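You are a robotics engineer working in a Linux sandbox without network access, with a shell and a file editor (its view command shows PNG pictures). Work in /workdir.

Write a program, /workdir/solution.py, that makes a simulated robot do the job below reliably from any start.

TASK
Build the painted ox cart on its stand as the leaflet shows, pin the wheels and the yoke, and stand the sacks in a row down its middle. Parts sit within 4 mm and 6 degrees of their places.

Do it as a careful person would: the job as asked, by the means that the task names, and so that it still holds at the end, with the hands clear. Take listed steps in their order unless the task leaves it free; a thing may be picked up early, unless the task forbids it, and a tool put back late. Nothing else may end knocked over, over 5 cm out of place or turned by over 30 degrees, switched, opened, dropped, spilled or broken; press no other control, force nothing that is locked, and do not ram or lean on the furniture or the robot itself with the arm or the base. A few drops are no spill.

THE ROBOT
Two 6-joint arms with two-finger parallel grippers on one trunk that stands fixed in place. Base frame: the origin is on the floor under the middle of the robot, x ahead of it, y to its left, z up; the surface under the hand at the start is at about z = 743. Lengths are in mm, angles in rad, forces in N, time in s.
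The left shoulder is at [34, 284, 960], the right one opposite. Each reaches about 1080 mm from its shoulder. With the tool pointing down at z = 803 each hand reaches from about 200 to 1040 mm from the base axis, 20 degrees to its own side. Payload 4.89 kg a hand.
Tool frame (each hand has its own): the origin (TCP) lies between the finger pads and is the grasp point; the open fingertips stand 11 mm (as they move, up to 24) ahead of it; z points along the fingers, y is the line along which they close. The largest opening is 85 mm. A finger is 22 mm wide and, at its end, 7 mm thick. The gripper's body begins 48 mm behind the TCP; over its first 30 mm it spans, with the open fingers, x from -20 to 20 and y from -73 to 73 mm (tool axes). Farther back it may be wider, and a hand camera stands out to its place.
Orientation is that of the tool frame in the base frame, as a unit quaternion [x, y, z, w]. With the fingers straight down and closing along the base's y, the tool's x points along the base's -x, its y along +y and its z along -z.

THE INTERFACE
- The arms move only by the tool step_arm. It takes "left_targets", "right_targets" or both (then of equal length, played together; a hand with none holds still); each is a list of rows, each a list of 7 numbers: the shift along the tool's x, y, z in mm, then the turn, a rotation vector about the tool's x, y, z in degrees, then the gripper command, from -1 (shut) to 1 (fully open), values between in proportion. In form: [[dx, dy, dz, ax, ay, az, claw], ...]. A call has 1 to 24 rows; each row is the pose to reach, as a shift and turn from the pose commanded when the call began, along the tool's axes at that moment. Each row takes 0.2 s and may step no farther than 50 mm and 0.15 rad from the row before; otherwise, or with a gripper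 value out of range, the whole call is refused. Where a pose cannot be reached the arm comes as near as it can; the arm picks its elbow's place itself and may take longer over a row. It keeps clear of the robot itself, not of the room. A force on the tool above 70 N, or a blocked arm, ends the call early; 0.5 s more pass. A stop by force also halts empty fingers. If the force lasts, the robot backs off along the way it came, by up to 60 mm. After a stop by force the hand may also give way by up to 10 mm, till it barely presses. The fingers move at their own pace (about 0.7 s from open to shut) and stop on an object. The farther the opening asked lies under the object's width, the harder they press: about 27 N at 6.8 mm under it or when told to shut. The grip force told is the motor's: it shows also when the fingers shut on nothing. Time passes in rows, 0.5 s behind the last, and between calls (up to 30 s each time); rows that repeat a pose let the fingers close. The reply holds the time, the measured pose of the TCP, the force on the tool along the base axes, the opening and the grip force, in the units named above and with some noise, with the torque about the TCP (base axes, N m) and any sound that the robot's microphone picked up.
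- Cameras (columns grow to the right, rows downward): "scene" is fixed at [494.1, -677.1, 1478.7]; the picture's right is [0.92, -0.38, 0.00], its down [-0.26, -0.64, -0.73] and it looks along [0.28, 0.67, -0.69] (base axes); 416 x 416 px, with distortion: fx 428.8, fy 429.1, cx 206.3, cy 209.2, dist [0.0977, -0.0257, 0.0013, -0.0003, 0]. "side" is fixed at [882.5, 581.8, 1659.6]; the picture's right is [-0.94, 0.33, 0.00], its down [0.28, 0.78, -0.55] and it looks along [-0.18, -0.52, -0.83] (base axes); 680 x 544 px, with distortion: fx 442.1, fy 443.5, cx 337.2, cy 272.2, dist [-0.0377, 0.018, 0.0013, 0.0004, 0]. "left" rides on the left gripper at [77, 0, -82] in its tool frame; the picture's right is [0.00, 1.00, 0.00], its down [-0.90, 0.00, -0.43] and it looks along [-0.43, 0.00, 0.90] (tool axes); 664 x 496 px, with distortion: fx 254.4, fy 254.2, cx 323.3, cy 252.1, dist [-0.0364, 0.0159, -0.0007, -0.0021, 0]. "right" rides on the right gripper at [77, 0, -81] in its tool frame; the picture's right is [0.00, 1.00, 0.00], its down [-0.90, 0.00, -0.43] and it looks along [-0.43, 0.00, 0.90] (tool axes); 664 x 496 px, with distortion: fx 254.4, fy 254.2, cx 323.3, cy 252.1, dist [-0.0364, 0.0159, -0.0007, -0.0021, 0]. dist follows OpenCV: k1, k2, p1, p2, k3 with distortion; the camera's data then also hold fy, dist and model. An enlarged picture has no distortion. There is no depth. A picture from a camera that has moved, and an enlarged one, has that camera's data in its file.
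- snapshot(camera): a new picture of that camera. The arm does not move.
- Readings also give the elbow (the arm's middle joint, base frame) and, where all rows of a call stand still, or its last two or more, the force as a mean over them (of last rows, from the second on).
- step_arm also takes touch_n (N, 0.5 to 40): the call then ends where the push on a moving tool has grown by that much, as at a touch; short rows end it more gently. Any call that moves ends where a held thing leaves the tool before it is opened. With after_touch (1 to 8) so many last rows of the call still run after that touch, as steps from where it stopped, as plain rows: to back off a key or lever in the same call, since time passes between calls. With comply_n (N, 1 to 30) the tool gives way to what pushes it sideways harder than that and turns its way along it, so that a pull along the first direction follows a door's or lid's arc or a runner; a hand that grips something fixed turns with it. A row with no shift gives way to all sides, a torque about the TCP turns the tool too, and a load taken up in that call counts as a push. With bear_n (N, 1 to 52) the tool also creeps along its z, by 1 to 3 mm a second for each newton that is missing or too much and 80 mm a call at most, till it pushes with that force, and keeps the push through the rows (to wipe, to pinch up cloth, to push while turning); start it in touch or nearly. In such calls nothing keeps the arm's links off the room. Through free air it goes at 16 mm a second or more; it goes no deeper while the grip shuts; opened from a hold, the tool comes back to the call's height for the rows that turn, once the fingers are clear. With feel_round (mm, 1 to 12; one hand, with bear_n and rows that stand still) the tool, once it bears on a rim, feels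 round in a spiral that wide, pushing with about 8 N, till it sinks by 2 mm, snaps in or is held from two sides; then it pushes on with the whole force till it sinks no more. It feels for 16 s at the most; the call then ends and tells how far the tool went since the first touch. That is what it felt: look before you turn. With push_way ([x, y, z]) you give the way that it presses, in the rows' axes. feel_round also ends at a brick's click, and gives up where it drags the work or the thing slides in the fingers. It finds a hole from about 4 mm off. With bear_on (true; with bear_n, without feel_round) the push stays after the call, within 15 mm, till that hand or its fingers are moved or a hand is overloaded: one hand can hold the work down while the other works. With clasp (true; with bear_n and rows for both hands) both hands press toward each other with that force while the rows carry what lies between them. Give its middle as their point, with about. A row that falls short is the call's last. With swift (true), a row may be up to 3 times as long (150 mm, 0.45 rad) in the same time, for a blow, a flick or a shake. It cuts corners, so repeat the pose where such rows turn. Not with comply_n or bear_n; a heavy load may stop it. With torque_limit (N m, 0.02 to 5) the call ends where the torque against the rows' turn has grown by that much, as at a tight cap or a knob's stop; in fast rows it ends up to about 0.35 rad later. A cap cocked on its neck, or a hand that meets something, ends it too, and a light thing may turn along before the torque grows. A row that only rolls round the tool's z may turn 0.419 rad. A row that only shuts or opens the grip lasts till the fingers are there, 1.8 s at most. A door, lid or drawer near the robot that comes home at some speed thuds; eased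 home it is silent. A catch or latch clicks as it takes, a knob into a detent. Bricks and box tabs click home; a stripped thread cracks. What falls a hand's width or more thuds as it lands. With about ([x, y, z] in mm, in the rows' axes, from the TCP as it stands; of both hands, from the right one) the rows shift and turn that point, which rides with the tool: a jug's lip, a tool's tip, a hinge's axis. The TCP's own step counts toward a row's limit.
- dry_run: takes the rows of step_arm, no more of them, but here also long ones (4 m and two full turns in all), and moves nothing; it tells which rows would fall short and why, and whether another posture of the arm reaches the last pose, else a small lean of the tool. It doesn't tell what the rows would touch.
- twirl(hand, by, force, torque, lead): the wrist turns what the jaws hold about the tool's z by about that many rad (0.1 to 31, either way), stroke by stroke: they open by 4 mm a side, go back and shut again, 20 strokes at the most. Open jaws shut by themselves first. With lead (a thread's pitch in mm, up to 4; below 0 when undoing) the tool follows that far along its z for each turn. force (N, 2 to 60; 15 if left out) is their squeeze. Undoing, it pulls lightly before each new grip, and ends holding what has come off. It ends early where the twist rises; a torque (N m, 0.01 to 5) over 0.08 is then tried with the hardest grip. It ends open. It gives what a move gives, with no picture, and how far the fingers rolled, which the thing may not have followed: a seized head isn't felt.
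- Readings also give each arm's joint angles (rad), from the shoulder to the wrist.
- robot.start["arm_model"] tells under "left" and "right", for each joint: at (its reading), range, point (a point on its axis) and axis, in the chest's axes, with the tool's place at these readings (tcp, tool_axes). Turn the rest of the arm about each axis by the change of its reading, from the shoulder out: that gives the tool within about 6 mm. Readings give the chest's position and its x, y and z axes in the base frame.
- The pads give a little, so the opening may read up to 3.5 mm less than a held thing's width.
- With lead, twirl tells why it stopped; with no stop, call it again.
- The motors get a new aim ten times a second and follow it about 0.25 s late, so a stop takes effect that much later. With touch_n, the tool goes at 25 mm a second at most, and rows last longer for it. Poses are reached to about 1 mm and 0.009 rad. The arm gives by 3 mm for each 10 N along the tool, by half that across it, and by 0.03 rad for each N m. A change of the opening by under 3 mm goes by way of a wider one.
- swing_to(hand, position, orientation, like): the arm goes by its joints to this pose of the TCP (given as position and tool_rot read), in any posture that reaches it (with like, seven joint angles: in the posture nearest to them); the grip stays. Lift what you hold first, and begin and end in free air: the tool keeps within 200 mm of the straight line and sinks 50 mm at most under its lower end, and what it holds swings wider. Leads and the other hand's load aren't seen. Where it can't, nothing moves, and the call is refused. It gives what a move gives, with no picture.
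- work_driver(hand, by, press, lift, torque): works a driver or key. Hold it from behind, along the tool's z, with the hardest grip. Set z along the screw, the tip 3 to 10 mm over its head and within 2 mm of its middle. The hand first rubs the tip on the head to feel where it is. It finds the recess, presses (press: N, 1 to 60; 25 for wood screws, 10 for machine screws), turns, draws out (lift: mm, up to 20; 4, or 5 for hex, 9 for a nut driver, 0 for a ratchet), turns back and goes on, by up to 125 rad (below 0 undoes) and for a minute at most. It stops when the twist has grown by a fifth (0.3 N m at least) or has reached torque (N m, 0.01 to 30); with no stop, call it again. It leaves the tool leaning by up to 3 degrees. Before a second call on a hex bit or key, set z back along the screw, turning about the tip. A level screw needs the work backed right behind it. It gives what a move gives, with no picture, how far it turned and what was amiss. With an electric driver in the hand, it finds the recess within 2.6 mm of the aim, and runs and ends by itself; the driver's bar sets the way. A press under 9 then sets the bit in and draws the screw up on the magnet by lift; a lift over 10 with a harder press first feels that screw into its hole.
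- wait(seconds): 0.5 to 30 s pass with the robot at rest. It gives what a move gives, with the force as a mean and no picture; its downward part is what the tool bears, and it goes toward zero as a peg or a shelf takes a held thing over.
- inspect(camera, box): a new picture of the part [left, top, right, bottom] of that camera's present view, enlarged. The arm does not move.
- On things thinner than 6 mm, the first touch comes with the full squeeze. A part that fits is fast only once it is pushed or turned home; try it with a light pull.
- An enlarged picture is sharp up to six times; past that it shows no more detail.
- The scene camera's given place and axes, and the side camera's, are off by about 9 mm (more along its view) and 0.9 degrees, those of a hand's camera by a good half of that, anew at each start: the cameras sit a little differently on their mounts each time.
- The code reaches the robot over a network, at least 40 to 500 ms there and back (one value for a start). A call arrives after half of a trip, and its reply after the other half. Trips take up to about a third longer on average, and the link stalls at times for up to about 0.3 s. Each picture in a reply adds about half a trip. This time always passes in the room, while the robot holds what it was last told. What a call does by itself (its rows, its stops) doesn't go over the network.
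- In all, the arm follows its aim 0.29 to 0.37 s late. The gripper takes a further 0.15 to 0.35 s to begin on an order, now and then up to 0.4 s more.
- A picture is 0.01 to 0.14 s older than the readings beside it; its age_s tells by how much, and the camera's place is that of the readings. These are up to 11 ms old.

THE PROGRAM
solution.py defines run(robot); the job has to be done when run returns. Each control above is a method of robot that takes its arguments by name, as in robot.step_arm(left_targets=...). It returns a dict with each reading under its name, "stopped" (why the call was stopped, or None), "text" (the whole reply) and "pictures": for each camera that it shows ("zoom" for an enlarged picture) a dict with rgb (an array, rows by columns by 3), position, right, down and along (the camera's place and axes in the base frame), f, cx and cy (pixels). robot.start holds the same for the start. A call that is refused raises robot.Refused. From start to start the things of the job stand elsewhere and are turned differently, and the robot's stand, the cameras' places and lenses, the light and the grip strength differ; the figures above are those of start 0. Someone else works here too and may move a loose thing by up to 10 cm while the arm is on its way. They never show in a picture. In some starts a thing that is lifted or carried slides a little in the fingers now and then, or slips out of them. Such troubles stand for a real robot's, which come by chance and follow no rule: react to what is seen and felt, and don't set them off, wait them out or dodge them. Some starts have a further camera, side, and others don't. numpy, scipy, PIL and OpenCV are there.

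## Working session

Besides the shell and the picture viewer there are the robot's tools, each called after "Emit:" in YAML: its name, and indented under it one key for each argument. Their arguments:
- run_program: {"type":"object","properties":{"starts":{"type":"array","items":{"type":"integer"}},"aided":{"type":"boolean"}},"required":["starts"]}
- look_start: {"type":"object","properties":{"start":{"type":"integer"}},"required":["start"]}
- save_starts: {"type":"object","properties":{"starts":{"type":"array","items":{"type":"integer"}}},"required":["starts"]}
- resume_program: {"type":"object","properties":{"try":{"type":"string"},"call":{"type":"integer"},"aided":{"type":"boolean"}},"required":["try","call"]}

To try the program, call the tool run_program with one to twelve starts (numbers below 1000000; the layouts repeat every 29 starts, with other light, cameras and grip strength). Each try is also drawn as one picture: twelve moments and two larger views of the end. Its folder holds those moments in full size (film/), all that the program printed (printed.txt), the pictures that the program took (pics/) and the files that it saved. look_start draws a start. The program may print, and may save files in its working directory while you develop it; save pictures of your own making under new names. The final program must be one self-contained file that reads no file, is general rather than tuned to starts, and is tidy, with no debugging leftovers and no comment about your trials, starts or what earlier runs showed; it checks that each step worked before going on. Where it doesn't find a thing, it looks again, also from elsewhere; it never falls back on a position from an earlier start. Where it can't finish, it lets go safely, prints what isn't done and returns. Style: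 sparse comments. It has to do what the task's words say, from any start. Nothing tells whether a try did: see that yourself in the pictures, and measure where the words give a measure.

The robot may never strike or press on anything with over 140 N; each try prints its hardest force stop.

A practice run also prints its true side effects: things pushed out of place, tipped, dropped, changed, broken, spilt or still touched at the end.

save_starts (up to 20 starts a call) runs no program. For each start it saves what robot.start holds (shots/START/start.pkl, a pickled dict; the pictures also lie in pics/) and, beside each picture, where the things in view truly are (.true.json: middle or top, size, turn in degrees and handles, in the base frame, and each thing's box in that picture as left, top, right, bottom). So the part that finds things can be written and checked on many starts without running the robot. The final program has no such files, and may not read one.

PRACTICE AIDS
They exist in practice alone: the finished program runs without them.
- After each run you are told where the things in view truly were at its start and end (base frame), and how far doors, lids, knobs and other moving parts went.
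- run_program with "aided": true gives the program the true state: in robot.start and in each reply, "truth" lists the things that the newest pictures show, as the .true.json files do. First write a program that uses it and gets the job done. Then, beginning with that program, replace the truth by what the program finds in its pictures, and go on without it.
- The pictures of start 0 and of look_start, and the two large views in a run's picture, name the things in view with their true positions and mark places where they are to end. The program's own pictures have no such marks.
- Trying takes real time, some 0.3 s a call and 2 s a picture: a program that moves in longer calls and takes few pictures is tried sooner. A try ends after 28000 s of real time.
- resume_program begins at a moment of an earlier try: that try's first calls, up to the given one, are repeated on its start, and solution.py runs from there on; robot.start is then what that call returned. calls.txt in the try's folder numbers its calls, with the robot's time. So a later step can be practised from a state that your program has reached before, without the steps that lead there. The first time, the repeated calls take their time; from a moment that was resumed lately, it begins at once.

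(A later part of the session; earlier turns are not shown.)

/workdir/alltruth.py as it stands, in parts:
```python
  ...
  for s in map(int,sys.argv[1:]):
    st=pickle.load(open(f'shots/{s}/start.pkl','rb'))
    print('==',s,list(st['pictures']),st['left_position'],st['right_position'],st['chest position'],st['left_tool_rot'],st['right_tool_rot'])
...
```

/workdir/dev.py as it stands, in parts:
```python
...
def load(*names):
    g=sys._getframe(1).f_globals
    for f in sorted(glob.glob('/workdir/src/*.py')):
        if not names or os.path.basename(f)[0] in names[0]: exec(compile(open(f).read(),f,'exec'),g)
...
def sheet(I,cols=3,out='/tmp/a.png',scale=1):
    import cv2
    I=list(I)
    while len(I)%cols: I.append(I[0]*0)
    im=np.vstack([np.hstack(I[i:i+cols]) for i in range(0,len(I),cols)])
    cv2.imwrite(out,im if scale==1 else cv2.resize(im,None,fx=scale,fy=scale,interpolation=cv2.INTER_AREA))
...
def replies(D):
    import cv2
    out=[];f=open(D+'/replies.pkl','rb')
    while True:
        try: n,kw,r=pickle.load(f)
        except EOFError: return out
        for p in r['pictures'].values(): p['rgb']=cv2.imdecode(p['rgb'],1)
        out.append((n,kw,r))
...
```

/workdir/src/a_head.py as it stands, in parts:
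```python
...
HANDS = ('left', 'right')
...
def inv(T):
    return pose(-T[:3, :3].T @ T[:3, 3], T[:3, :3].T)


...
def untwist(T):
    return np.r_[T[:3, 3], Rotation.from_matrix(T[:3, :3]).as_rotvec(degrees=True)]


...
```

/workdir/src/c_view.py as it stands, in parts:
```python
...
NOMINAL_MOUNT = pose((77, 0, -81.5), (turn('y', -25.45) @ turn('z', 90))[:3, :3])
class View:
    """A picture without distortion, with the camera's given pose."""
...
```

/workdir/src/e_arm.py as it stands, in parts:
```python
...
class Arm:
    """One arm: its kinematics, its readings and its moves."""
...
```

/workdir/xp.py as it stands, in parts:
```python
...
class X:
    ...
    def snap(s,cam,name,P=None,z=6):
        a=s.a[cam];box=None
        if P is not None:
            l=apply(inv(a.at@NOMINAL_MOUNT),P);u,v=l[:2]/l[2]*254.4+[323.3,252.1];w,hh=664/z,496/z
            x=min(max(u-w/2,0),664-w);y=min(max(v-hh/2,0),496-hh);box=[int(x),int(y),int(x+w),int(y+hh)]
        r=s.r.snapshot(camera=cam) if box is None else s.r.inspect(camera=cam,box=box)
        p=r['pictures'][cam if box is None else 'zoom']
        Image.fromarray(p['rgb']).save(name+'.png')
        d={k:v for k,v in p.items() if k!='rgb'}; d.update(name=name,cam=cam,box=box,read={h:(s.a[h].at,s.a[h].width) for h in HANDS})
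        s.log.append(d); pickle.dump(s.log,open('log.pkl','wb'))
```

Emit:
run_program:
  starts: [0,1,2,3,5,7,11,12,20,21]

```text
start 0: the program ran to its end; ended at 46 s after 20 calls; force stops 0; side effects: none; picture: runs/010_start0/film.png
truly, at the start (base frame, mm): cart stand middle [795.0, 16.0, 803.0], turned -98.0 degrees; painted wheel middle [822.0, 320.0, 816.0], turned -2.0 degrees; brass pin middle [551.0, -50.0, 749.0], turned 172.0 degrees; cart side middle [815.0, 218.0, 791.0], turned -3.0 degrees; cart gate middle [720.0, 267.0, 794.0], turned -93.0 degrees; painted wheel middle [830.0, -349.0, 816.0], turned 158.0 degrees; brass pin middle [702.0, -261.0, 770.0], turned -111.0 degrees; cart side middle [866.0, -253.0, 791.0], turned -21.0 degrees; cart gate middle [758.0, -260.0, 794.0], turned -111.0 degrees; grooved stake middle [671.0, 345.0, 801.0], turned -93.0 degrees; grooved stake middle [664.0, 195.0, 801.0], turned -93.0 degrees; grooved stake middle [737.0, -171.0, 801.0], turned 69.0 degrees; grooved stake middle [682.0, -311.0, 801.0], turned 69.0 degrees; ox yoke middle [864.0, 436.0, 756.0], turned 6.0 degrees; brass pin middle [722.0, 407.0, 749.0], turned 59.0 degrees; little coffee sack middle [594.0, -163.0, 784.0], turned -52.0 degrees
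truly, at the end (base frame, mm): cart stand middle [795.0, 16.0, 803.0], turned -98.0 degrees; painted wheel middle [822.0, 320.0, 816.0], turned -2.0 degrees; brass pin middle [551.0, -50.0, 749.0], turned 172.0 degrees; cart side middle [815.0, 218.0, 791.0], turned -3.0 degrees; cart gate middle [720.0, 267.0, 794.0], turned -93.0 degrees; painted wheel middle [830.0, -349.0, 816.0], turned 158.0 degrees; brass pin middle [702.0, -261.0, 770.0], turned -111.0 degrees; cart side middle [866.0, -253.0, 791.0], turned -21.0 degrees; cart gate middle [758.0, -260.0, 794.0], turned -111.0 degrees; grooved stake middle [671.0, 345.0, 801.0], turned -93.0 degrees; grooved stake middle [664.0, 195.0, 801.0], turned -93.0 degrees; grooved stake middle [737.0, -171.0, 801.0], turned 69.0 degrees; grooved stake middle [682.0, -311.0, 801.0], turned 69.0 degrees; ox yoke middle [864.0, 436.0, 756.0], turned 6.0 degrees; brass pin middle [722.0, 407.0, 749.0], turned 59.0 degrees; little coffee sack middle [594.0, -163.0, 784.0], turned -52.0 degrees

start 1: the program ran to its end; ended at 50 s after 20 calls; force stops 0; side effects: none; picture: runs/010_start1/film.png
truly, at the start (base frame, mm): cart stand middle [750.0, 10.0, 803.0], turned -90.0 degrees; painted wheel middle [873.0, 337.0, 816.0], turned -7.0 degrees; brass pin middle [946.0, 122.0, 749.0], turned -175.0 degrees; cart side middle [859.0, 236.0, 791.0], turned -7.0 degrees; cart gate middle [767.0, 293.0, 794.0], turned -97.0 degrees; painted wheel middle [902.0, -304.0, 816.0], turned -169.0 degrees; brass pin middle [747.0, -299.0, 770.0], turned -78.0 degrees; cart side middle [880.0, -204.0, 791.0], turned 12.0 degrees; cart gate middle [793.0, -267.0, 794.0], turned -78.0 degrees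; grooved stake middle [725.0, 374.0, 801.0], turned -97.0 degrees; grooved stake middle [706.0, 225.0, 801.0], turned -97.0 degrees; grooved stake middle [727.0, -204.0, 801.0], turned 102.0 degrees; grooved stake middle [757.0, -351.0, 801.0], turned 102.0 degrees; ox yoke middle [568.0, 147.0, 756.0], turned -80.0 degrees; brass pin middle [949.0, 46.0, 749.0], turned 33.0 degrees; little coffee sack middle [658.0, -182.0, 784.0], turned 172.0 degrees
truly, at the end (base frame, mm): cart stand middle [750.0, 10.0, 803.0], turned -90.0 degrees; painted wheel middle [873.0, 337.0, 816.0], turned -7.0 degrees; brass pin middle [946.0, 122.0, 749.0], turned -175.0 degrees; cart side middle [859.0, 236.0, 791.0], turned -7.0 degrees; cart gate middle [767.0, 293.0, 794.0], turned -97.0 degrees; painted wheel middle [902.0, -304.0, 816.0], turned -169.0 degrees; brass pin middle [747.0, -299.0, 770.0], turned -78.0 degrees; cart side middle [880.0, -204.0, 791.0], turned 12.0 degrees; cart gate middle [793.0, -267.0, 794.0], turned -78.0 degrees; grooved stake middle [725.0, 374.0, 801.0], turned -97.0 degrees; grooved stake middle [706.0, 225.0, 801.0], turned -97.0 degrees; grooved stake middle [727.0, -204.0, 801.0], turned 102.0 degrees; grooved stake middle [757.0, -351.0, 801.0], turned 102.0 degrees; ox yoke middle [568.0, 147.0, 756.0], turned -80.0 degrees; brass pin middle [949.0, 46.0, 749.0], turned 33.0 degrees; little coffee sack middle [658.0, -182.0, 784.0], turned 172.0 degrees

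start 2: the program ran to its end; ended at 45 s after 20 calls; force stops 0; side effects: none; picture: runs/010_start2/film.png
truly, at the start (base frame, mm): cart stand middle [768.0, 1.0, 803.0], turned -88.0 degrees; painted wheel middle [842.0, 349.0, 816.0], turned 19.0 degrees; brass pin middle [576.0, 101.0, 749.0], turned 40.0 degrees; cart side middle [873.0, 251.0, 791.0], turned 18.0 degrees; cart gate middle [766.0, 263.0, 794.0], turned -72.0 degrees; painted wheel middle [857.0, -325.0, 816.0], turned 177.0 degrees; brass pin middle [550.0, -233.0, 749.0], turned 142.0 degrees; cart side middle [860.0, -223.0, 791.0], turned -2.0 degrees; cart gate middle [760.0, -263.0, 794.0], turned -92.0 degrees; grooved stake middle [693.0, 318.0, 801.0], turned -72.0 degrees; grooved stake middle [740.0, 175.0, 801.0], turned -72.0 degrees; grooved stake middle [712.0, -186.0, 801.0], turned 88.0 degrees; grooved stake middle [705.0, -336.0, 801.0], turned 88.0 degrees; ox yoke middle [606.0, 304.0, 756.0], turned -108.0 degrees; brass pin middle [527.0, 21.0, 749.0], turned 27.0 degrees; little coffee sack middle [597.0, -173.0, 784.0], turned -104.0 degrees
truly, at the end (base frame, mm): cart stand middle [768.0, 1.0, 803.0], turned -88.0 degrees; painted wheel middle [842.0, 349.0, 816.0], turned 19.0 degrees; brass pin middle [576.0, 101.0, 749.0], turned 40.0 degrees; cart side middle [873.0, 251.0, 791.0], turned 18.0 degrees; cart gate middle [766.0, 263.0, 794.0], turned -72.0 degrees; painted wheel middle [857.0, -325.0, 816.0], turned 177.0 degrees; brass pin middle [550.0, -233.0, 749.0], turned 142.0 degrees; cart side middle [860.0, -223.0, 791.0], turned -2.0 degrees; cart gate middle [760.0, -263.0, 794.0], turned -92.0 degrees; grooved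 stake middle [693.0, 318.0, 801.0], turned -72.0 degrees; grooved stake middle [740.0, 175.0, 801.0], turned -72.0 degrees; grooved stake middle [712.0, -186.0, 801.0], turned 88.0 degrees; grooved stake middle [705.0, -336.0, 801.0], turned 88.0 degrees; ox yoke middle [606.0, 304.0, 756.0], turned -108.0 degrees; brass pin middle [527.0, 21.0, 749.0], turned 27.0 degrees; little coffee sack middle [597.0, -173.0, 784.0], turned -104.0 degrees

start 3: the program ran to its end; ended at 45 s after 20 calls; force stops 0; side effects: none; picture: runs/010_start3/film.png
truly, at the start (base frame, mm): cart stand middle [785.0, -46.0, 803.0], turned -92.0 degrees; painted wheel middle [831.0, 277.0, 816.0], turned 0.0 degrees; brass pin middle [821.0, 102.0, 749.0], turned 93.0 degrees; cart side middle [829.0, 175.0, 791.0], turned 0.0 degrees; cart gate middle [731.0, 221.0, 794.0], turned -90.0 degrees; painted wheel middle [858.0, -370.0, 816.0], turned 174.0 degrees; brass pin middle [710.0, -321.0, 770.0], turned -95.0 degrees; cart side middle [866.0, -268.0, 791.0], turned -5.0 degrees; cart gate middle [764.0, -304.0, 794.0], turned -95.0 degrees; grooved stake middle [680.0, 296.0, 801.0], turned -90.0 degrees; grooved stake middle [679.0, 146.0, 801.0], turned -90.0 degrees; grooved stake middle [719.0, -225.0, 801.0], turned 85.0 degrees; grooved stake middle [706.0, -374.0, 801.0], turned 85.0 degrees; ox yoke middle [591.0, 126.0, 756.0], turned 82.0 degrees; brass pin middle [923.0, 179.0, 749.0], turned 177.0 degrees; little coffee sack middle [587.0, -47.0, 784.0], turned 72.0 degrees
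truly, at the end (base frame, mm): cart stand middle [785.0, -46.0, 803.0], turned -92.0 degrees; painted wheel middle [831.0, 277.0, 816.0], turned 0.0 degrees; brass pin middle [821.0, 102.0, 749.0], turned 93.0 degrees; cart side middle [829.0, 175.0, 791.0], turned 0.0 degrees; cart gate middle [731.0, 221.0, 794.0], turned -90.0 degrees; painted wheel middle [858.0, -370.0, 816.0], turned 174.0 degrees; brass pin middle [710.0, -321.0, 770.0], turned -95.0 degrees; cart side middle [866.0, -268.0, 791.0], turned -5.0 degrees; cart gate middle [764.0, -304.0, 794.0], turned -95.0 degrees; grooved stake middle [680.0, 296.0, 801.0], turned -90.0 degrees; grooved stake middle [679.0, 146.0, 801.0], turned -90.0 degrees; grooved stake middle [719.0, -225.0, 801.0], turned 85.0 degrees; grooved stake middle [706.0, -374.0, 801.0], turned 85.0 degrees; ox yoke middle [591.0, 126.0, 756.0], turned 82.0 degrees; brass pin middle [923.0, 179.0, 749.0], turned 177.0 degrees; little coffee sack middle [587.0, -47.0, 784.0], turned 72.0 degrees

start 5: the program ran to its end; ended at 49 s after 20 calls; force stops 0; side effects: none; picture: runs/010_start5/film.png
truly, at the start (base frame, mm): cart stand middle [773.0, -23.0, 803.0], turned -89.0 degrees; painted wheel middle [831.0, 260.0, 816.0], turned 1.0 degrees; brass pin middle [752.0, 320.0, 749.0], turned 107.0 degrees; cart side middle [831.0, 157.0, 791.0], turned 1.0 degrees; cart gate middle [732.0, 201.0, 794.0], turned -89.0 degrees; painted wheel middle [824.0, -325.0, 816.0], turned -172.0 degrees; brass pin middle [669.0, -313.0, 770.0], turned -81.0 degrees; cart side middle [807.0, -224.0, 791.0], turned 9.0 degrees; cart gate middle [717.0, -283.0, 794.0], turned -81.0 degrees; grooved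 stake middle [680.0, 275.0, 801.0], turned -89.0 degrees; grooved stake middle [681.0, 125.0, 801.0], turned -89.0 degrees; grooved stake middle [654.0, -217.0, 801.0], turned 99.0 degrees; grooved stake middle [677.0, -365.0, 801.0], turned 99.0 degrees; ox yoke middle [581.0, 239.0, 756.0], turned -123.0 degrees; brass pin middle [584.0, 86.0, 749.0], turned 86.0 degrees; little coffee sack middle [574.0, 3.0, 784.0], turned -158.0 degrees
truly, at the end (base frame, mm): cart stand middle [773.0, -23.0, 803.0], turned -89.0 degrees; painted wheel middle [831.0, 260.0, 816.0], turned 1.0 degrees; brass pin middle [752.0, 320.0, 749.0], turned 107.0 degrees; cart side middle [831.0, 157.0, 791.0], turned 1.0 degrees; cart gate middle [732.0, 201.0, 794.0], turned -89.0 degrees; painted wheel middle [824.0, -325.0, 816.0], turned -172.0 degrees; brass pin middle [669.0, -313.0, 770.0], turned -81.0 degrees; cart side middle [807.0, -224.0, 791.0], turned 9.0 degrees; cart gate middle [717.0, -283.0, 794.0], turned -81.0 degrees; grooved stake middle [680.0, 275.0, 801.0], turned -89.0 degrees; grooved stake middle [681.0, 125.0, 801.0], turned -89.0 degrees; grooved stake middle [654.0, -217.0, 801.0], turned 99.0 degrees; grooved stake middle [677.0, -365.0, 801.0], turned 99.0 degrees; ox yoke middle [581.0, 239.0, 756.0], turned -123.0 degrees; brass pin middle [584.0, 86.0, 749.0], turned 86.0 degrees; little coffee sack middle [574.0, 3.0, 784.0], turned -158.0 degrees

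start 7: the program ran to its end; ended at 51 s after 20 calls; force stops 0; side effects: none; picture: runs/010_start7/film.png
truly, at the start (base frame, mm): cart stand middle [796.0, 52.0, 803.0], turned -87.0 degrees; painted wheel middle [835.0, 383.0, 816.0], turned -3.0 degrees; brass pin middle [606.0, 3.0, 749.0], turned -87.0 degrees; cart side middle [827.0, 281.0, 791.0], turned -4.0 degrees; cart gate middle [732.0, 332.0, 794.0], turned -94.0 degrees; painted wheel middle [894.0, -253.0, 816.0], turned -172.0 degrees; brass pin middle [739.0, -240.0, 770.0], turned -82.0 degrees; cart side middle [878.0, -152.0, 791.0], turned 8.0 degrees; cart gate middle [788.0, -210.0, 794.0], turned -82.0 degrees; grooved stake middle [684.0, 410.0, 801.0], turned -94.0 degrees; grooved stake middle [675.0, 260.0, 801.0], turned -94.0 degrees; grooved stake middle [725.0, -144.0, 801.0], turned 98.0 degrees; grooved stake middle [747.0, -292.0, 801.0], turned 98.0 degrees; ox yoke middle [588.0, 423.0, 756.0], turned 105.0 degrees; brass pin middle [872.0, 196.0, 749.0], turned 75.0 degrees; little coffee sack middle [596.0, -117.0, 784.0], turned 17.0 degrees
truly, at the end (base frame, mm): cart stand middle [796.0, 52.0, 803.0], turned -87.0 degrees; painted wheel middle [835.0, 383.0, 816.0], turned -3.0 degrees; brass pin middle [606.0, 3.0, 749.0], turned -87.0 degrees; cart side middle [827.0, 281.0, 791.0], turned -4.0 degrees; cart gate middle [732.0, 332.0, 794.0], turned -94.0 degrees; painted wheel middle [894.0, -253.0, 816.0], turned -172.0 degrees; brass pin middle [739.0, -240.0, 770.0], turned -82.0 degrees; cart side middle [878.0, -152.0, 791.0], turned 8.0 degrees; cart gate middle [788.0, -210.0, 794.0], turned -82.0 degrees; grooved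 stake middle [684.0, 410.0, 801.0], turned -94.0 degrees; grooved stake middle [675.0, 260.0, 801.0], turned -94.0 degrees; grooved stake middle [725.0, -144.0, 801.0], turned 98.0 degrees; grooved stake middle [747.0, -292.0, 801.0], turned 98.0 degrees; ox yoke middle [588.0, 423.0, 756.0], turned 105.0 degrees; brass pin middle [872.0, 196.0, 749.0], turned 75.0 degrees; little coffee sack middle [596.0, -117.0, 784.0], turned 17.0 degrees

start 11: the program ran to its end; ended at 51 s after 20 calls; force stops 0; side effects: none; picture: runs/010_start11/film.png
truly, at the start (base frame, mm): cart stand middle [808.0, 42.0, 803.0], turned -87.0 degrees; painted wheel middle [853.0, 404.0, 816.0], turned -6.0 degrees; brass pin middle [598.0, 429.0, 749.0], turned 127.0 degrees; cart side middle [840.0, 302.0, 791.0], turned -6.0 degrees; cart gate middle [748.0, 358.0, 794.0], turned -96.0 degrees; painted wheel middle [831.0, -291.0, 816.0], turned 165.0 degrees; brass pin middle [693.0, -218.0, 770.0], turned -105.0 degrees; cart side middle [855.0, -191.0, 791.0], turned -15.0 degrees; cart gate middle [749.0, -210.0, 794.0], turned -105.0 degrees; grooved stake middle [705.0, 438.0, 801.0], turned -96.0 degrees; grooved stake middle [688.0, 289.0, 801.0], turned -96.0 degrees; grooved stake middle [718.0, -124.0, 801.0], turned 75.0 degrees; grooved stake middle [680.0, -269.0, 801.0], turned 75.0 degrees; ox yoke middle [614.0, 267.0, 756.0], turned -104.0 degrees; brass pin middle [891.0, 186.0, 749.0], turned -79.0 degrees; little coffee sack middle [600.0, -35.0, 784.0], turned 97.0 degrees
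truly, at the end (base frame, mm): cart stand middle [808.0, 42.0, 803.0], turned -87.0 degrees; painted wheel middle [853.0, 404.0, 816.0], turned -6.0 degrees; brass pin middle [598.0, 429.0, 749.0], turned 127.0 degrees; cart side middle [840.0, 302.0, 791.0], turned -6.0 degrees; cart gate middle [748.0, 358.0, 794.0], turned -96.0 degrees; painted wheel middle [831.0, -291.0, 816.0], turned 165.0 degrees; brass pin middle [693.0, -218.0, 770.0], turned -105.0 degrees; cart side middle [855.0, -191.0, 791.0], turned -15.0 degrees; cart gate middle [749.0, -210.0, 794.0], turned -105.0 degrees; grooved stake middle [705.0, 438.0, 801.0], turned -96.0 degrees; grooved stake middle [688.0, 289.0, 801.0], turned -96.0 degrees; grooved stake middle [718.0, -124.0, 801.0], turned 75.0 degrees; grooved stake middle [680.0, -269.0, 801.0], turned 75.0 degrees; ox yoke middle [614.0, 267.0, 756.0], turned -104.0 degrees; brass pin middle [891.0, 186.0, 749.0], turned -79.0 degrees; little coffee sack middle [600.0, -35.0, 784.0], turned 97.0 degrees

start 12: the program ran to its end; ended at 48 s after 20 calls; force stops 0; side effects: none; picture: runs/010_start12/film.png
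truly, at the start (base frame, mm): cart stand middle [693.0, -91.0, 803.0], turned 84.0 degrees; painted wheel middle [832.0, 212.0, 816.0], turned 1.0 degrees; brass pin middle [695.0, 306.0, 749.0], turned -2.0 degrees; cart side middle [830.0, 110.0, 791.0], turned 0.0 degrees; cart gate middle [732.0, 155.0, 794.0], turned -90.0 degrees; painted wheel middle [902.0, -415.0, 816.0], turned 177.0 degrees; brass pin middle [753.0, -372.0, 770.0], turned -93.0 degrees; cart side middle [906.0, -313.0, 791.0], turned -3.0 degrees; cart gate middle [806.0, -353.0, 794.0], turned -93.0 degrees; grooved stake middle [680.0, 230.0, 801.0], turned -90.0 degrees; grooved stake middle [680.0, 80.0, 801.0], turned -90.0 degrees; grooved stake middle [757.0, -275.0, 801.0], turned 87.0 degrees; grooved stake middle [750.0, -425.0, 801.0], turned 87.0 degrees; ox yoke middle [584.0, 198.0, 756.0], turned -104.0 degrees; brass pin middle [896.0, 290.0, 749.0], turned -6.0 degrees; little coffee sack middle [660.0, -285.0, 784.0], turned -7.0 degrees
truly, at the end (base frame, mm): cart stand middle [693.0, -91.0, 803.0], turned 84.0 degrees; painted wheel middle [832.0, 212.0, 816.0], turned 1.0 degrees; brass pin middle [695.0, 306.0, 749.0], turned -2.0 degrees; cart side middle [830.0, 110.0, 791.0], turned 0.0 degrees; cart gate middle [732.0, 155.0, 794.0], turned -90.0 degrees; painted wheel middle [902.0, -415.0, 816.0], turned 177.0 degrees; brass pin middle [753.0, -372.0, 770.0], turned -93.0 degrees; cart side middle [906.0, -313.0, 791.0], turned -3.0 degrees; cart gate middle [806.0, -353.0, 794.0], turned -93.0 degrees; grooved stake middle [680.0, 230.0, 801.0], turned -90.0 degrees; grooved stake middle [680.0, 80.0, 801.0], turned -90.0 degrees; grooved stake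 middle [757.0, -275.0, 801.0], turned 87.0 degrees; grooved stake middle [750.0, -425.0, 801.0], turned 87.0 degrees; ox yoke middle [584.0, 198.0, 756.0], turned -104.0 degrees; brass pin middle [896.0, 290.0, 749.0], turned -6.0 degrees; little coffee sack middle [660.0, -285.0, 784.0], turned -7.0 degrees

start 20: the program ran to its end; ended at 50 s after 20 calls; force stops 0; side effects: none; picture: runs/010_start20/film.png
truly, at the start (base frame, mm): cart stand middle [776.0, 4.0, 803.0], turned 88.0 degrees; painted wheel middle [891.0, 320.0, 816.0], turned -2.0 degrees; brass pin middle [656.0, 193.0, 749.0], turned -5.0 degrees; cart side middle [885.0, 218.0, 791.0], turned -3.0 degrees; cart gate middle [789.0, 268.0, 794.0], turned -93.0 degrees; painted wheel middle [866.0, -325.0, 816.0], turned -167.0 degrees; brass pin middle [711.0, -325.0, 770.0], turned -77.0 degrees; cart side middle [841.0, -225.0, 791.0], turned 13.0 degrees; cart gate middle [756.0, -292.0, 794.0], turned -77.0 degrees; grooved stake middle [741.0, 345.0, 801.0], turned -93.0 degrees; grooved stake middle [734.0, 195.0, 801.0], turned -93.0 degrees; grooved stake middle [688.0, -231.0, 801.0], turned 103.0 degrees; grooved stake middle [723.0, -377.0, 801.0], turned 103.0 degrees; ox yoke middle [816.0, 459.0, 756.0], turned -158.0 degrees; brass pin middle [901.0, 150.0, 749.0], turned 91.0 degrees; little coffee sack middle [579.0, -29.0, 784.0], turned -27.0 degrees
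truly, at the end (base frame, mm): cart stand middle [776.0, 4.0, 803.0], turned 88.0 degrees; painted wheel middle [891.0, 320.0, 816.0], turned -2.0 degrees; brass pin middle [656.0, 193.0, 749.0], turned -5.0 degrees; cart side middle [885.0, 218.0, 791.0], turned -3.0 degrees; cart gate middle [789.0, 268.0, 794.0], turned -93.0 degrees; painted wheel middle [866.0, -325.0, 816.0], turned -167.0 degrees; brass pin middle [711.0, -325.0, 770.0], turned -77.0 degrees; cart side middle [841.0, -225.0, 791.0], turned 13.0 degrees; cart gate middle [756.0, -292.0, 794.0], turned -77.0 degrees; grooved stake middle [741.0, 345.0, 801.0], turned -93.0 degrees; grooved stake middle [734.0, 195.0, 801.0], turned -93.0 degrees; grooved stake middle [688.0, -231.0, 801.0], turned 103.0 degrees; grooved stake middle [723.0, -377.0, 801.0], turned 103.0 degrees; ox yoke middle [816.0, 459.0, 756.0], turned -158.0 degrees; brass pin middle [901.0, 150.0, 749.0], turned 91.0 degrees; little coffee sack middle [579.0, -29.0, 784.0], turned -27.0 degrees

start 21: the program ran to its end; ended at 47 s after 20 calls; force stops 0; side effects: none; picture: runs/010_start21/film.png
truly, at the start (base frame, mm): cart stand middle [777.0, 1.0, 803.0], turned -94.0 degrees; painted wheel middle [882.0, 353.0, 816.0], turned 12.0 degrees; brass pin middle [614.0, 325.0, 749.0], turned 12.0 degrees; cart side middle [900.0, 252.0, 791.0], turned 11.0 degrees; cart gate middle [795.0, 277.0, 794.0], turned -79.0 degrees; painted wheel middle [865.0, -308.0, 816.0], turned 179.0 degrees; brass pin middle [714.0, -272.0, 770.0], turned -90.0 degrees; cart side middle [864.0, -206.0, 791.0], turned 0.0 degrees; cart gate middle [766.0, -250.0, 794.0], turned -90.0 degrees; grooved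 stake middle [730.0, 341.0, 801.0], turned -79.0 degrees; grooved stake middle [759.0, 193.0, 801.0], turned -79.0 degrees; grooved stake middle [714.0, -175.0, 801.0], turned 90.0 degrees; grooved stake middle [713.0, -325.0, 801.0], turned 90.0 degrees; ox yoke middle [608.0, 213.0, 756.0], turned 143.0 degrees; brass pin middle [899.0, 196.0, 770.0], turned -140.0 degrees; little coffee sack middle [562.0, -71.0, 784.0], turned 133.0 degrees
truly, at the end (base frame, mm): cart stand middle [777.0, 1.0, 803.0], turned -94.0 degrees; painted wheel middle [882.0, 353.0, 816.0], turned 12.0 degrees; brass pin middle [614.0, 325.0, 749.0], turned 12.0 degrees; cart side middle [900.0, 252.0, 791.0], turned 11.0 degrees; cart gate middle [795.0, 277.0, 794.0], turned -79.0 degrees; painted wheel middle [865.0, -308.0, 816.0], turned 179.0 degrees; brass pin middle [714.0, -272.0, 770.0], turned -90.0 degrees; cart side middle [864.0, -206.0, 791.0], turned 0.0 degrees; cart gate middle [766.0, -250.0, 794.0], turned -90.0 degrees; grooved stake middle [730.0, 341.0, 801.0], turned -79.0 degrees; grooved stake middle [759.0, 193.0, 801.0], turned -79.0 degrees; grooved stake middle [714.0, -175.0, 801.0], turned 90.0 degrees; grooved stake middle [713.0, -325.0, 801.0], turned 90.0 degrees; ox yoke middle [608.0, 213.0, 756.0], turned 143.0 degrees; brass pin middle [899.0, 196.0, 770.0], turned -140.0 degrees; little coffee sack middle [562.0, -71.0, 784.0], turned 133.0 degrees
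```

```bash
ls /workdir/runs
```

```text
003_start0
004_start0
005_start0
006_start0
007_start1
008_start0
009_start0
010_start0
010_start1
010_start11
010_start12
010_start2
010_start20
010_start21
010_start3
010_start5
010_start7
```

```bash
cd /workdir && cat > /tmp/v1.py <<'E'
from dev import *; import cv2
I=[]
for s,idx in((21,[0,1,2,3]),(3,[1,2,5,6]),(20,[1,2,4,7])):
    L=[p['rgb'] for n,kw,r in replies(f'runs/010_start{s}') if n=='snapshot' for p in r['pictures'].values()]
    I+=[cv2.resize(L[i][...,::-1],(498,372),interpolation=cv2.INTER_AREA) for i in idx]; print(L[0].shape,L[5].shape)
sheet(I,4,'/tmp/m8.png')
E
./py /tmp/v1.py
```

```text
(496, 664, 3) (496, 664, 3)
(496, 664, 3) (496, 664, 3)
(496, 664, 3) (496, 664, 3)
```

View /tmp/m8.png

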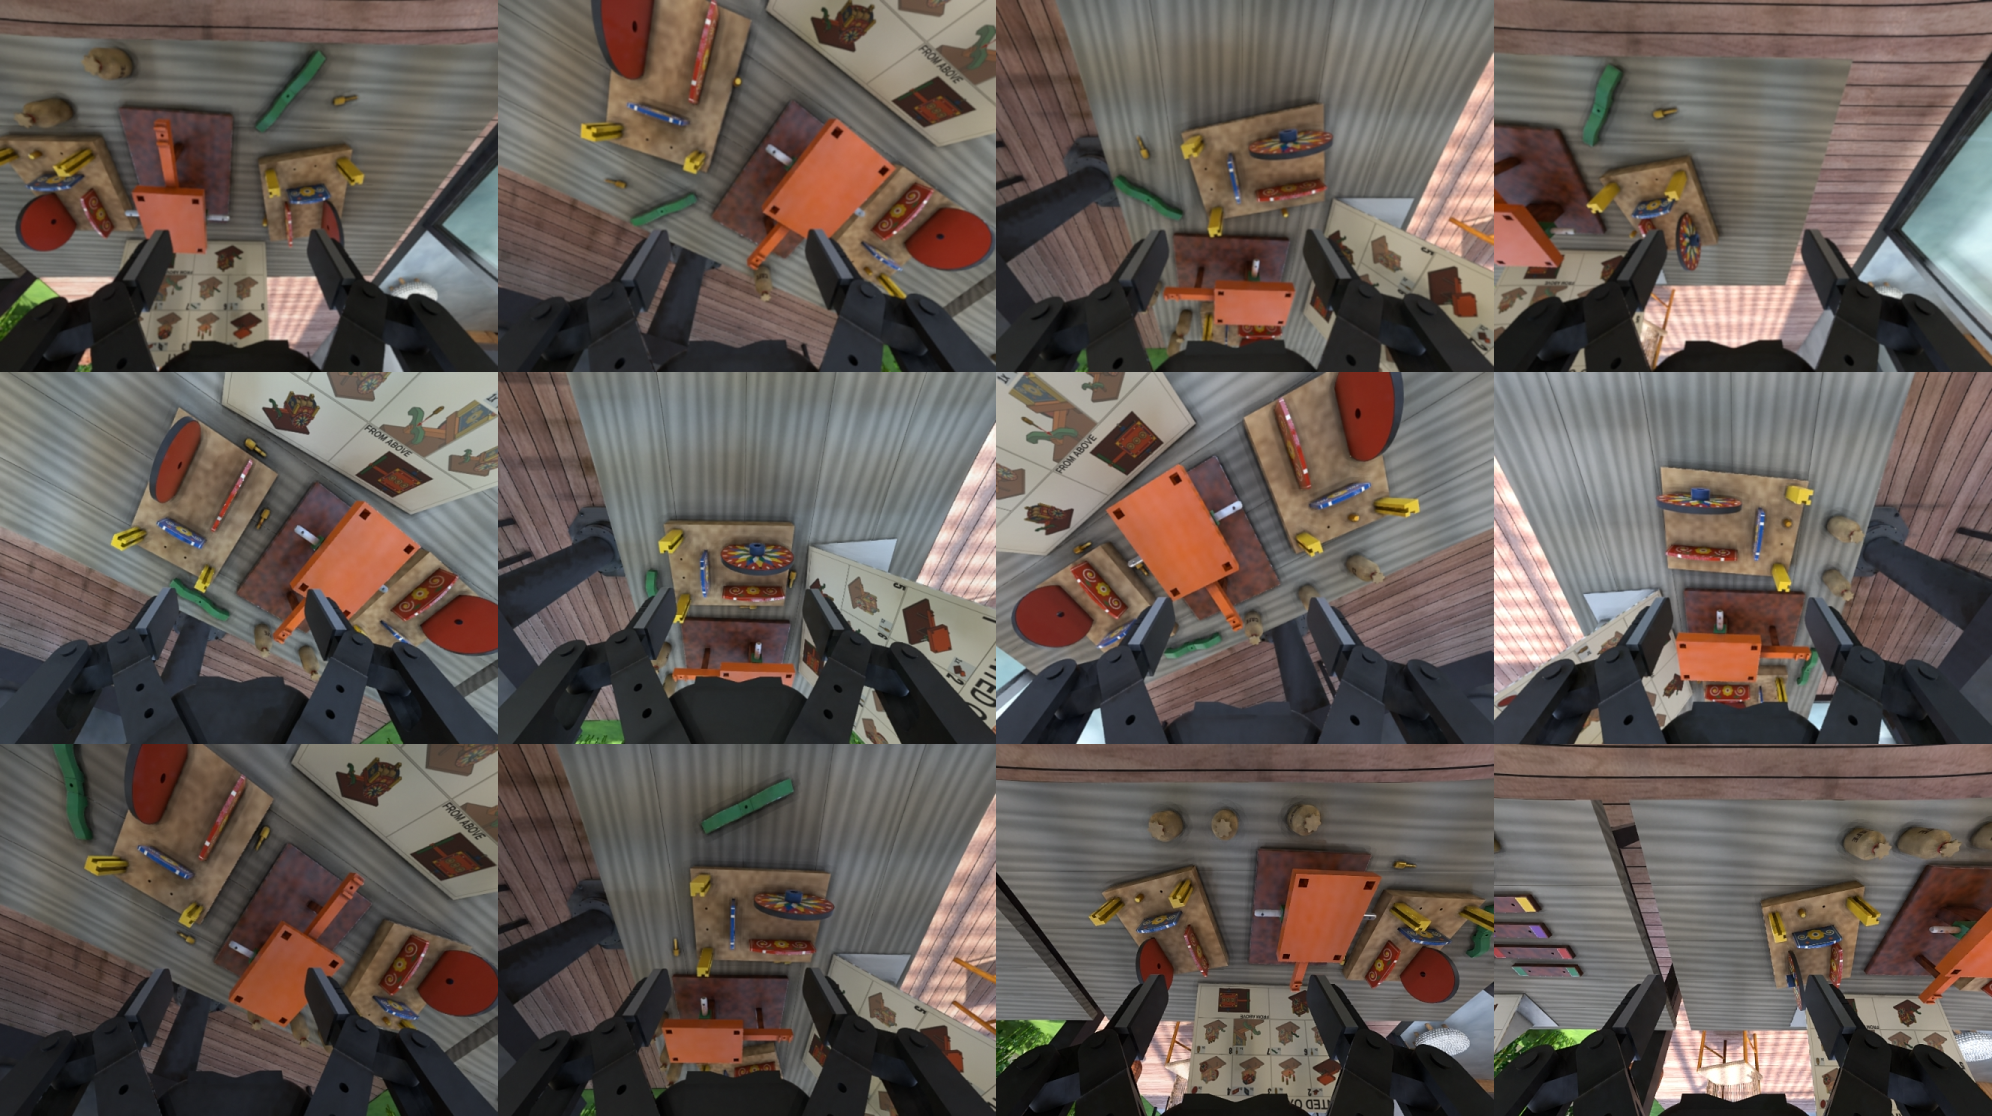

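```bash
cd /workdir && cat > /tmp/v2.py <<'E'
from dev import *; load('abcde'); import cv2
M=[]
for s in range(40):
    class R: start=pickle.load(open(f'shots/{s}/start.pkl','rb'))
    for h in HANDS:
        a=Arm(R,h);v=View(R.start['pictures'][h],a.camera);m=inv(a.at)@v.given
        M.append(np.r_[m[:3,3],untwist(inv(NOMINAL_MOUNT)@m)[3:],v.f,v.size,a.base])
M=np.array(M);print(M[:10]);print(M.min(0));print(M.max(0))
L=[p['rgb'] for n,kw,r in replies(f'runs/010_start3') if n=='snapshot' for p in r['pictures'].values()]
sheet([L[i][...,::-1] for i in (2,6)]+[cv2.resize(cv2.imread('shots/3/pics/000_scene.png'),(664,496))],3,'/tmp/m9.png')
E
./py /tmp/v2.py
```

```text
[[ 77.9   -0.7  -81.    -0.1   -0.07   0.08 254.4  664.   496.    59.9  419.8  960.  ]
 [ 77.2   -0.84 -81.6   -0.13  -0.13   0.08 254.4  664.   496.    59.9  420.2  960.  ]
 [ 77.8    1.   -80.7   -0.04  -0.1   -0.12 254.4  664.   496.    60.1  420.   959.9 ]
 [ 78.1    0.1  -81.9   -0.05  -0.08  -0.08 254.4  664.   496.    60.1  420.   959.9 ]
 [ 75.8    0.8  -81.1    0.01   0.03   0.08 254.4  664.   496.    60.1  419.9  960.1 ]
 [ 76.8    1.3  -81.8   -0.     0.04   0.06 254.4  664.   496.    60.1  420.1  960.1 ]
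 [ 77.1    1.1  -81.2    0.05  -0.03   0.09 254.4  664.   496.    60.   420.   959.9 ]
 [ 77.5    0.9  -81.6    0.04  -0.02   0.1  254.4  664.   496.    60.   420.   959.9 ]
 [ 77.2   -1.2  -81.1   -0.07   0.03  -0.04 254.4  664.   496.    60.   419.8  959.9 ]
 [ 76.2   -1.1  -81.7   -0.07   0.03  -0.02 254.4  664.   496.    60.   420.2  959.9 ]]
[ 73.6   -1.4  -82.06  -0.13  -0.13  -0.12 254.4  664.   496.    59.8  419.8  959.8 ]
[ 78.5    1.8  -77.5    0.06   0.1    0.13 254.4  664.   496.    60.3  420.2  960.2 ]
```

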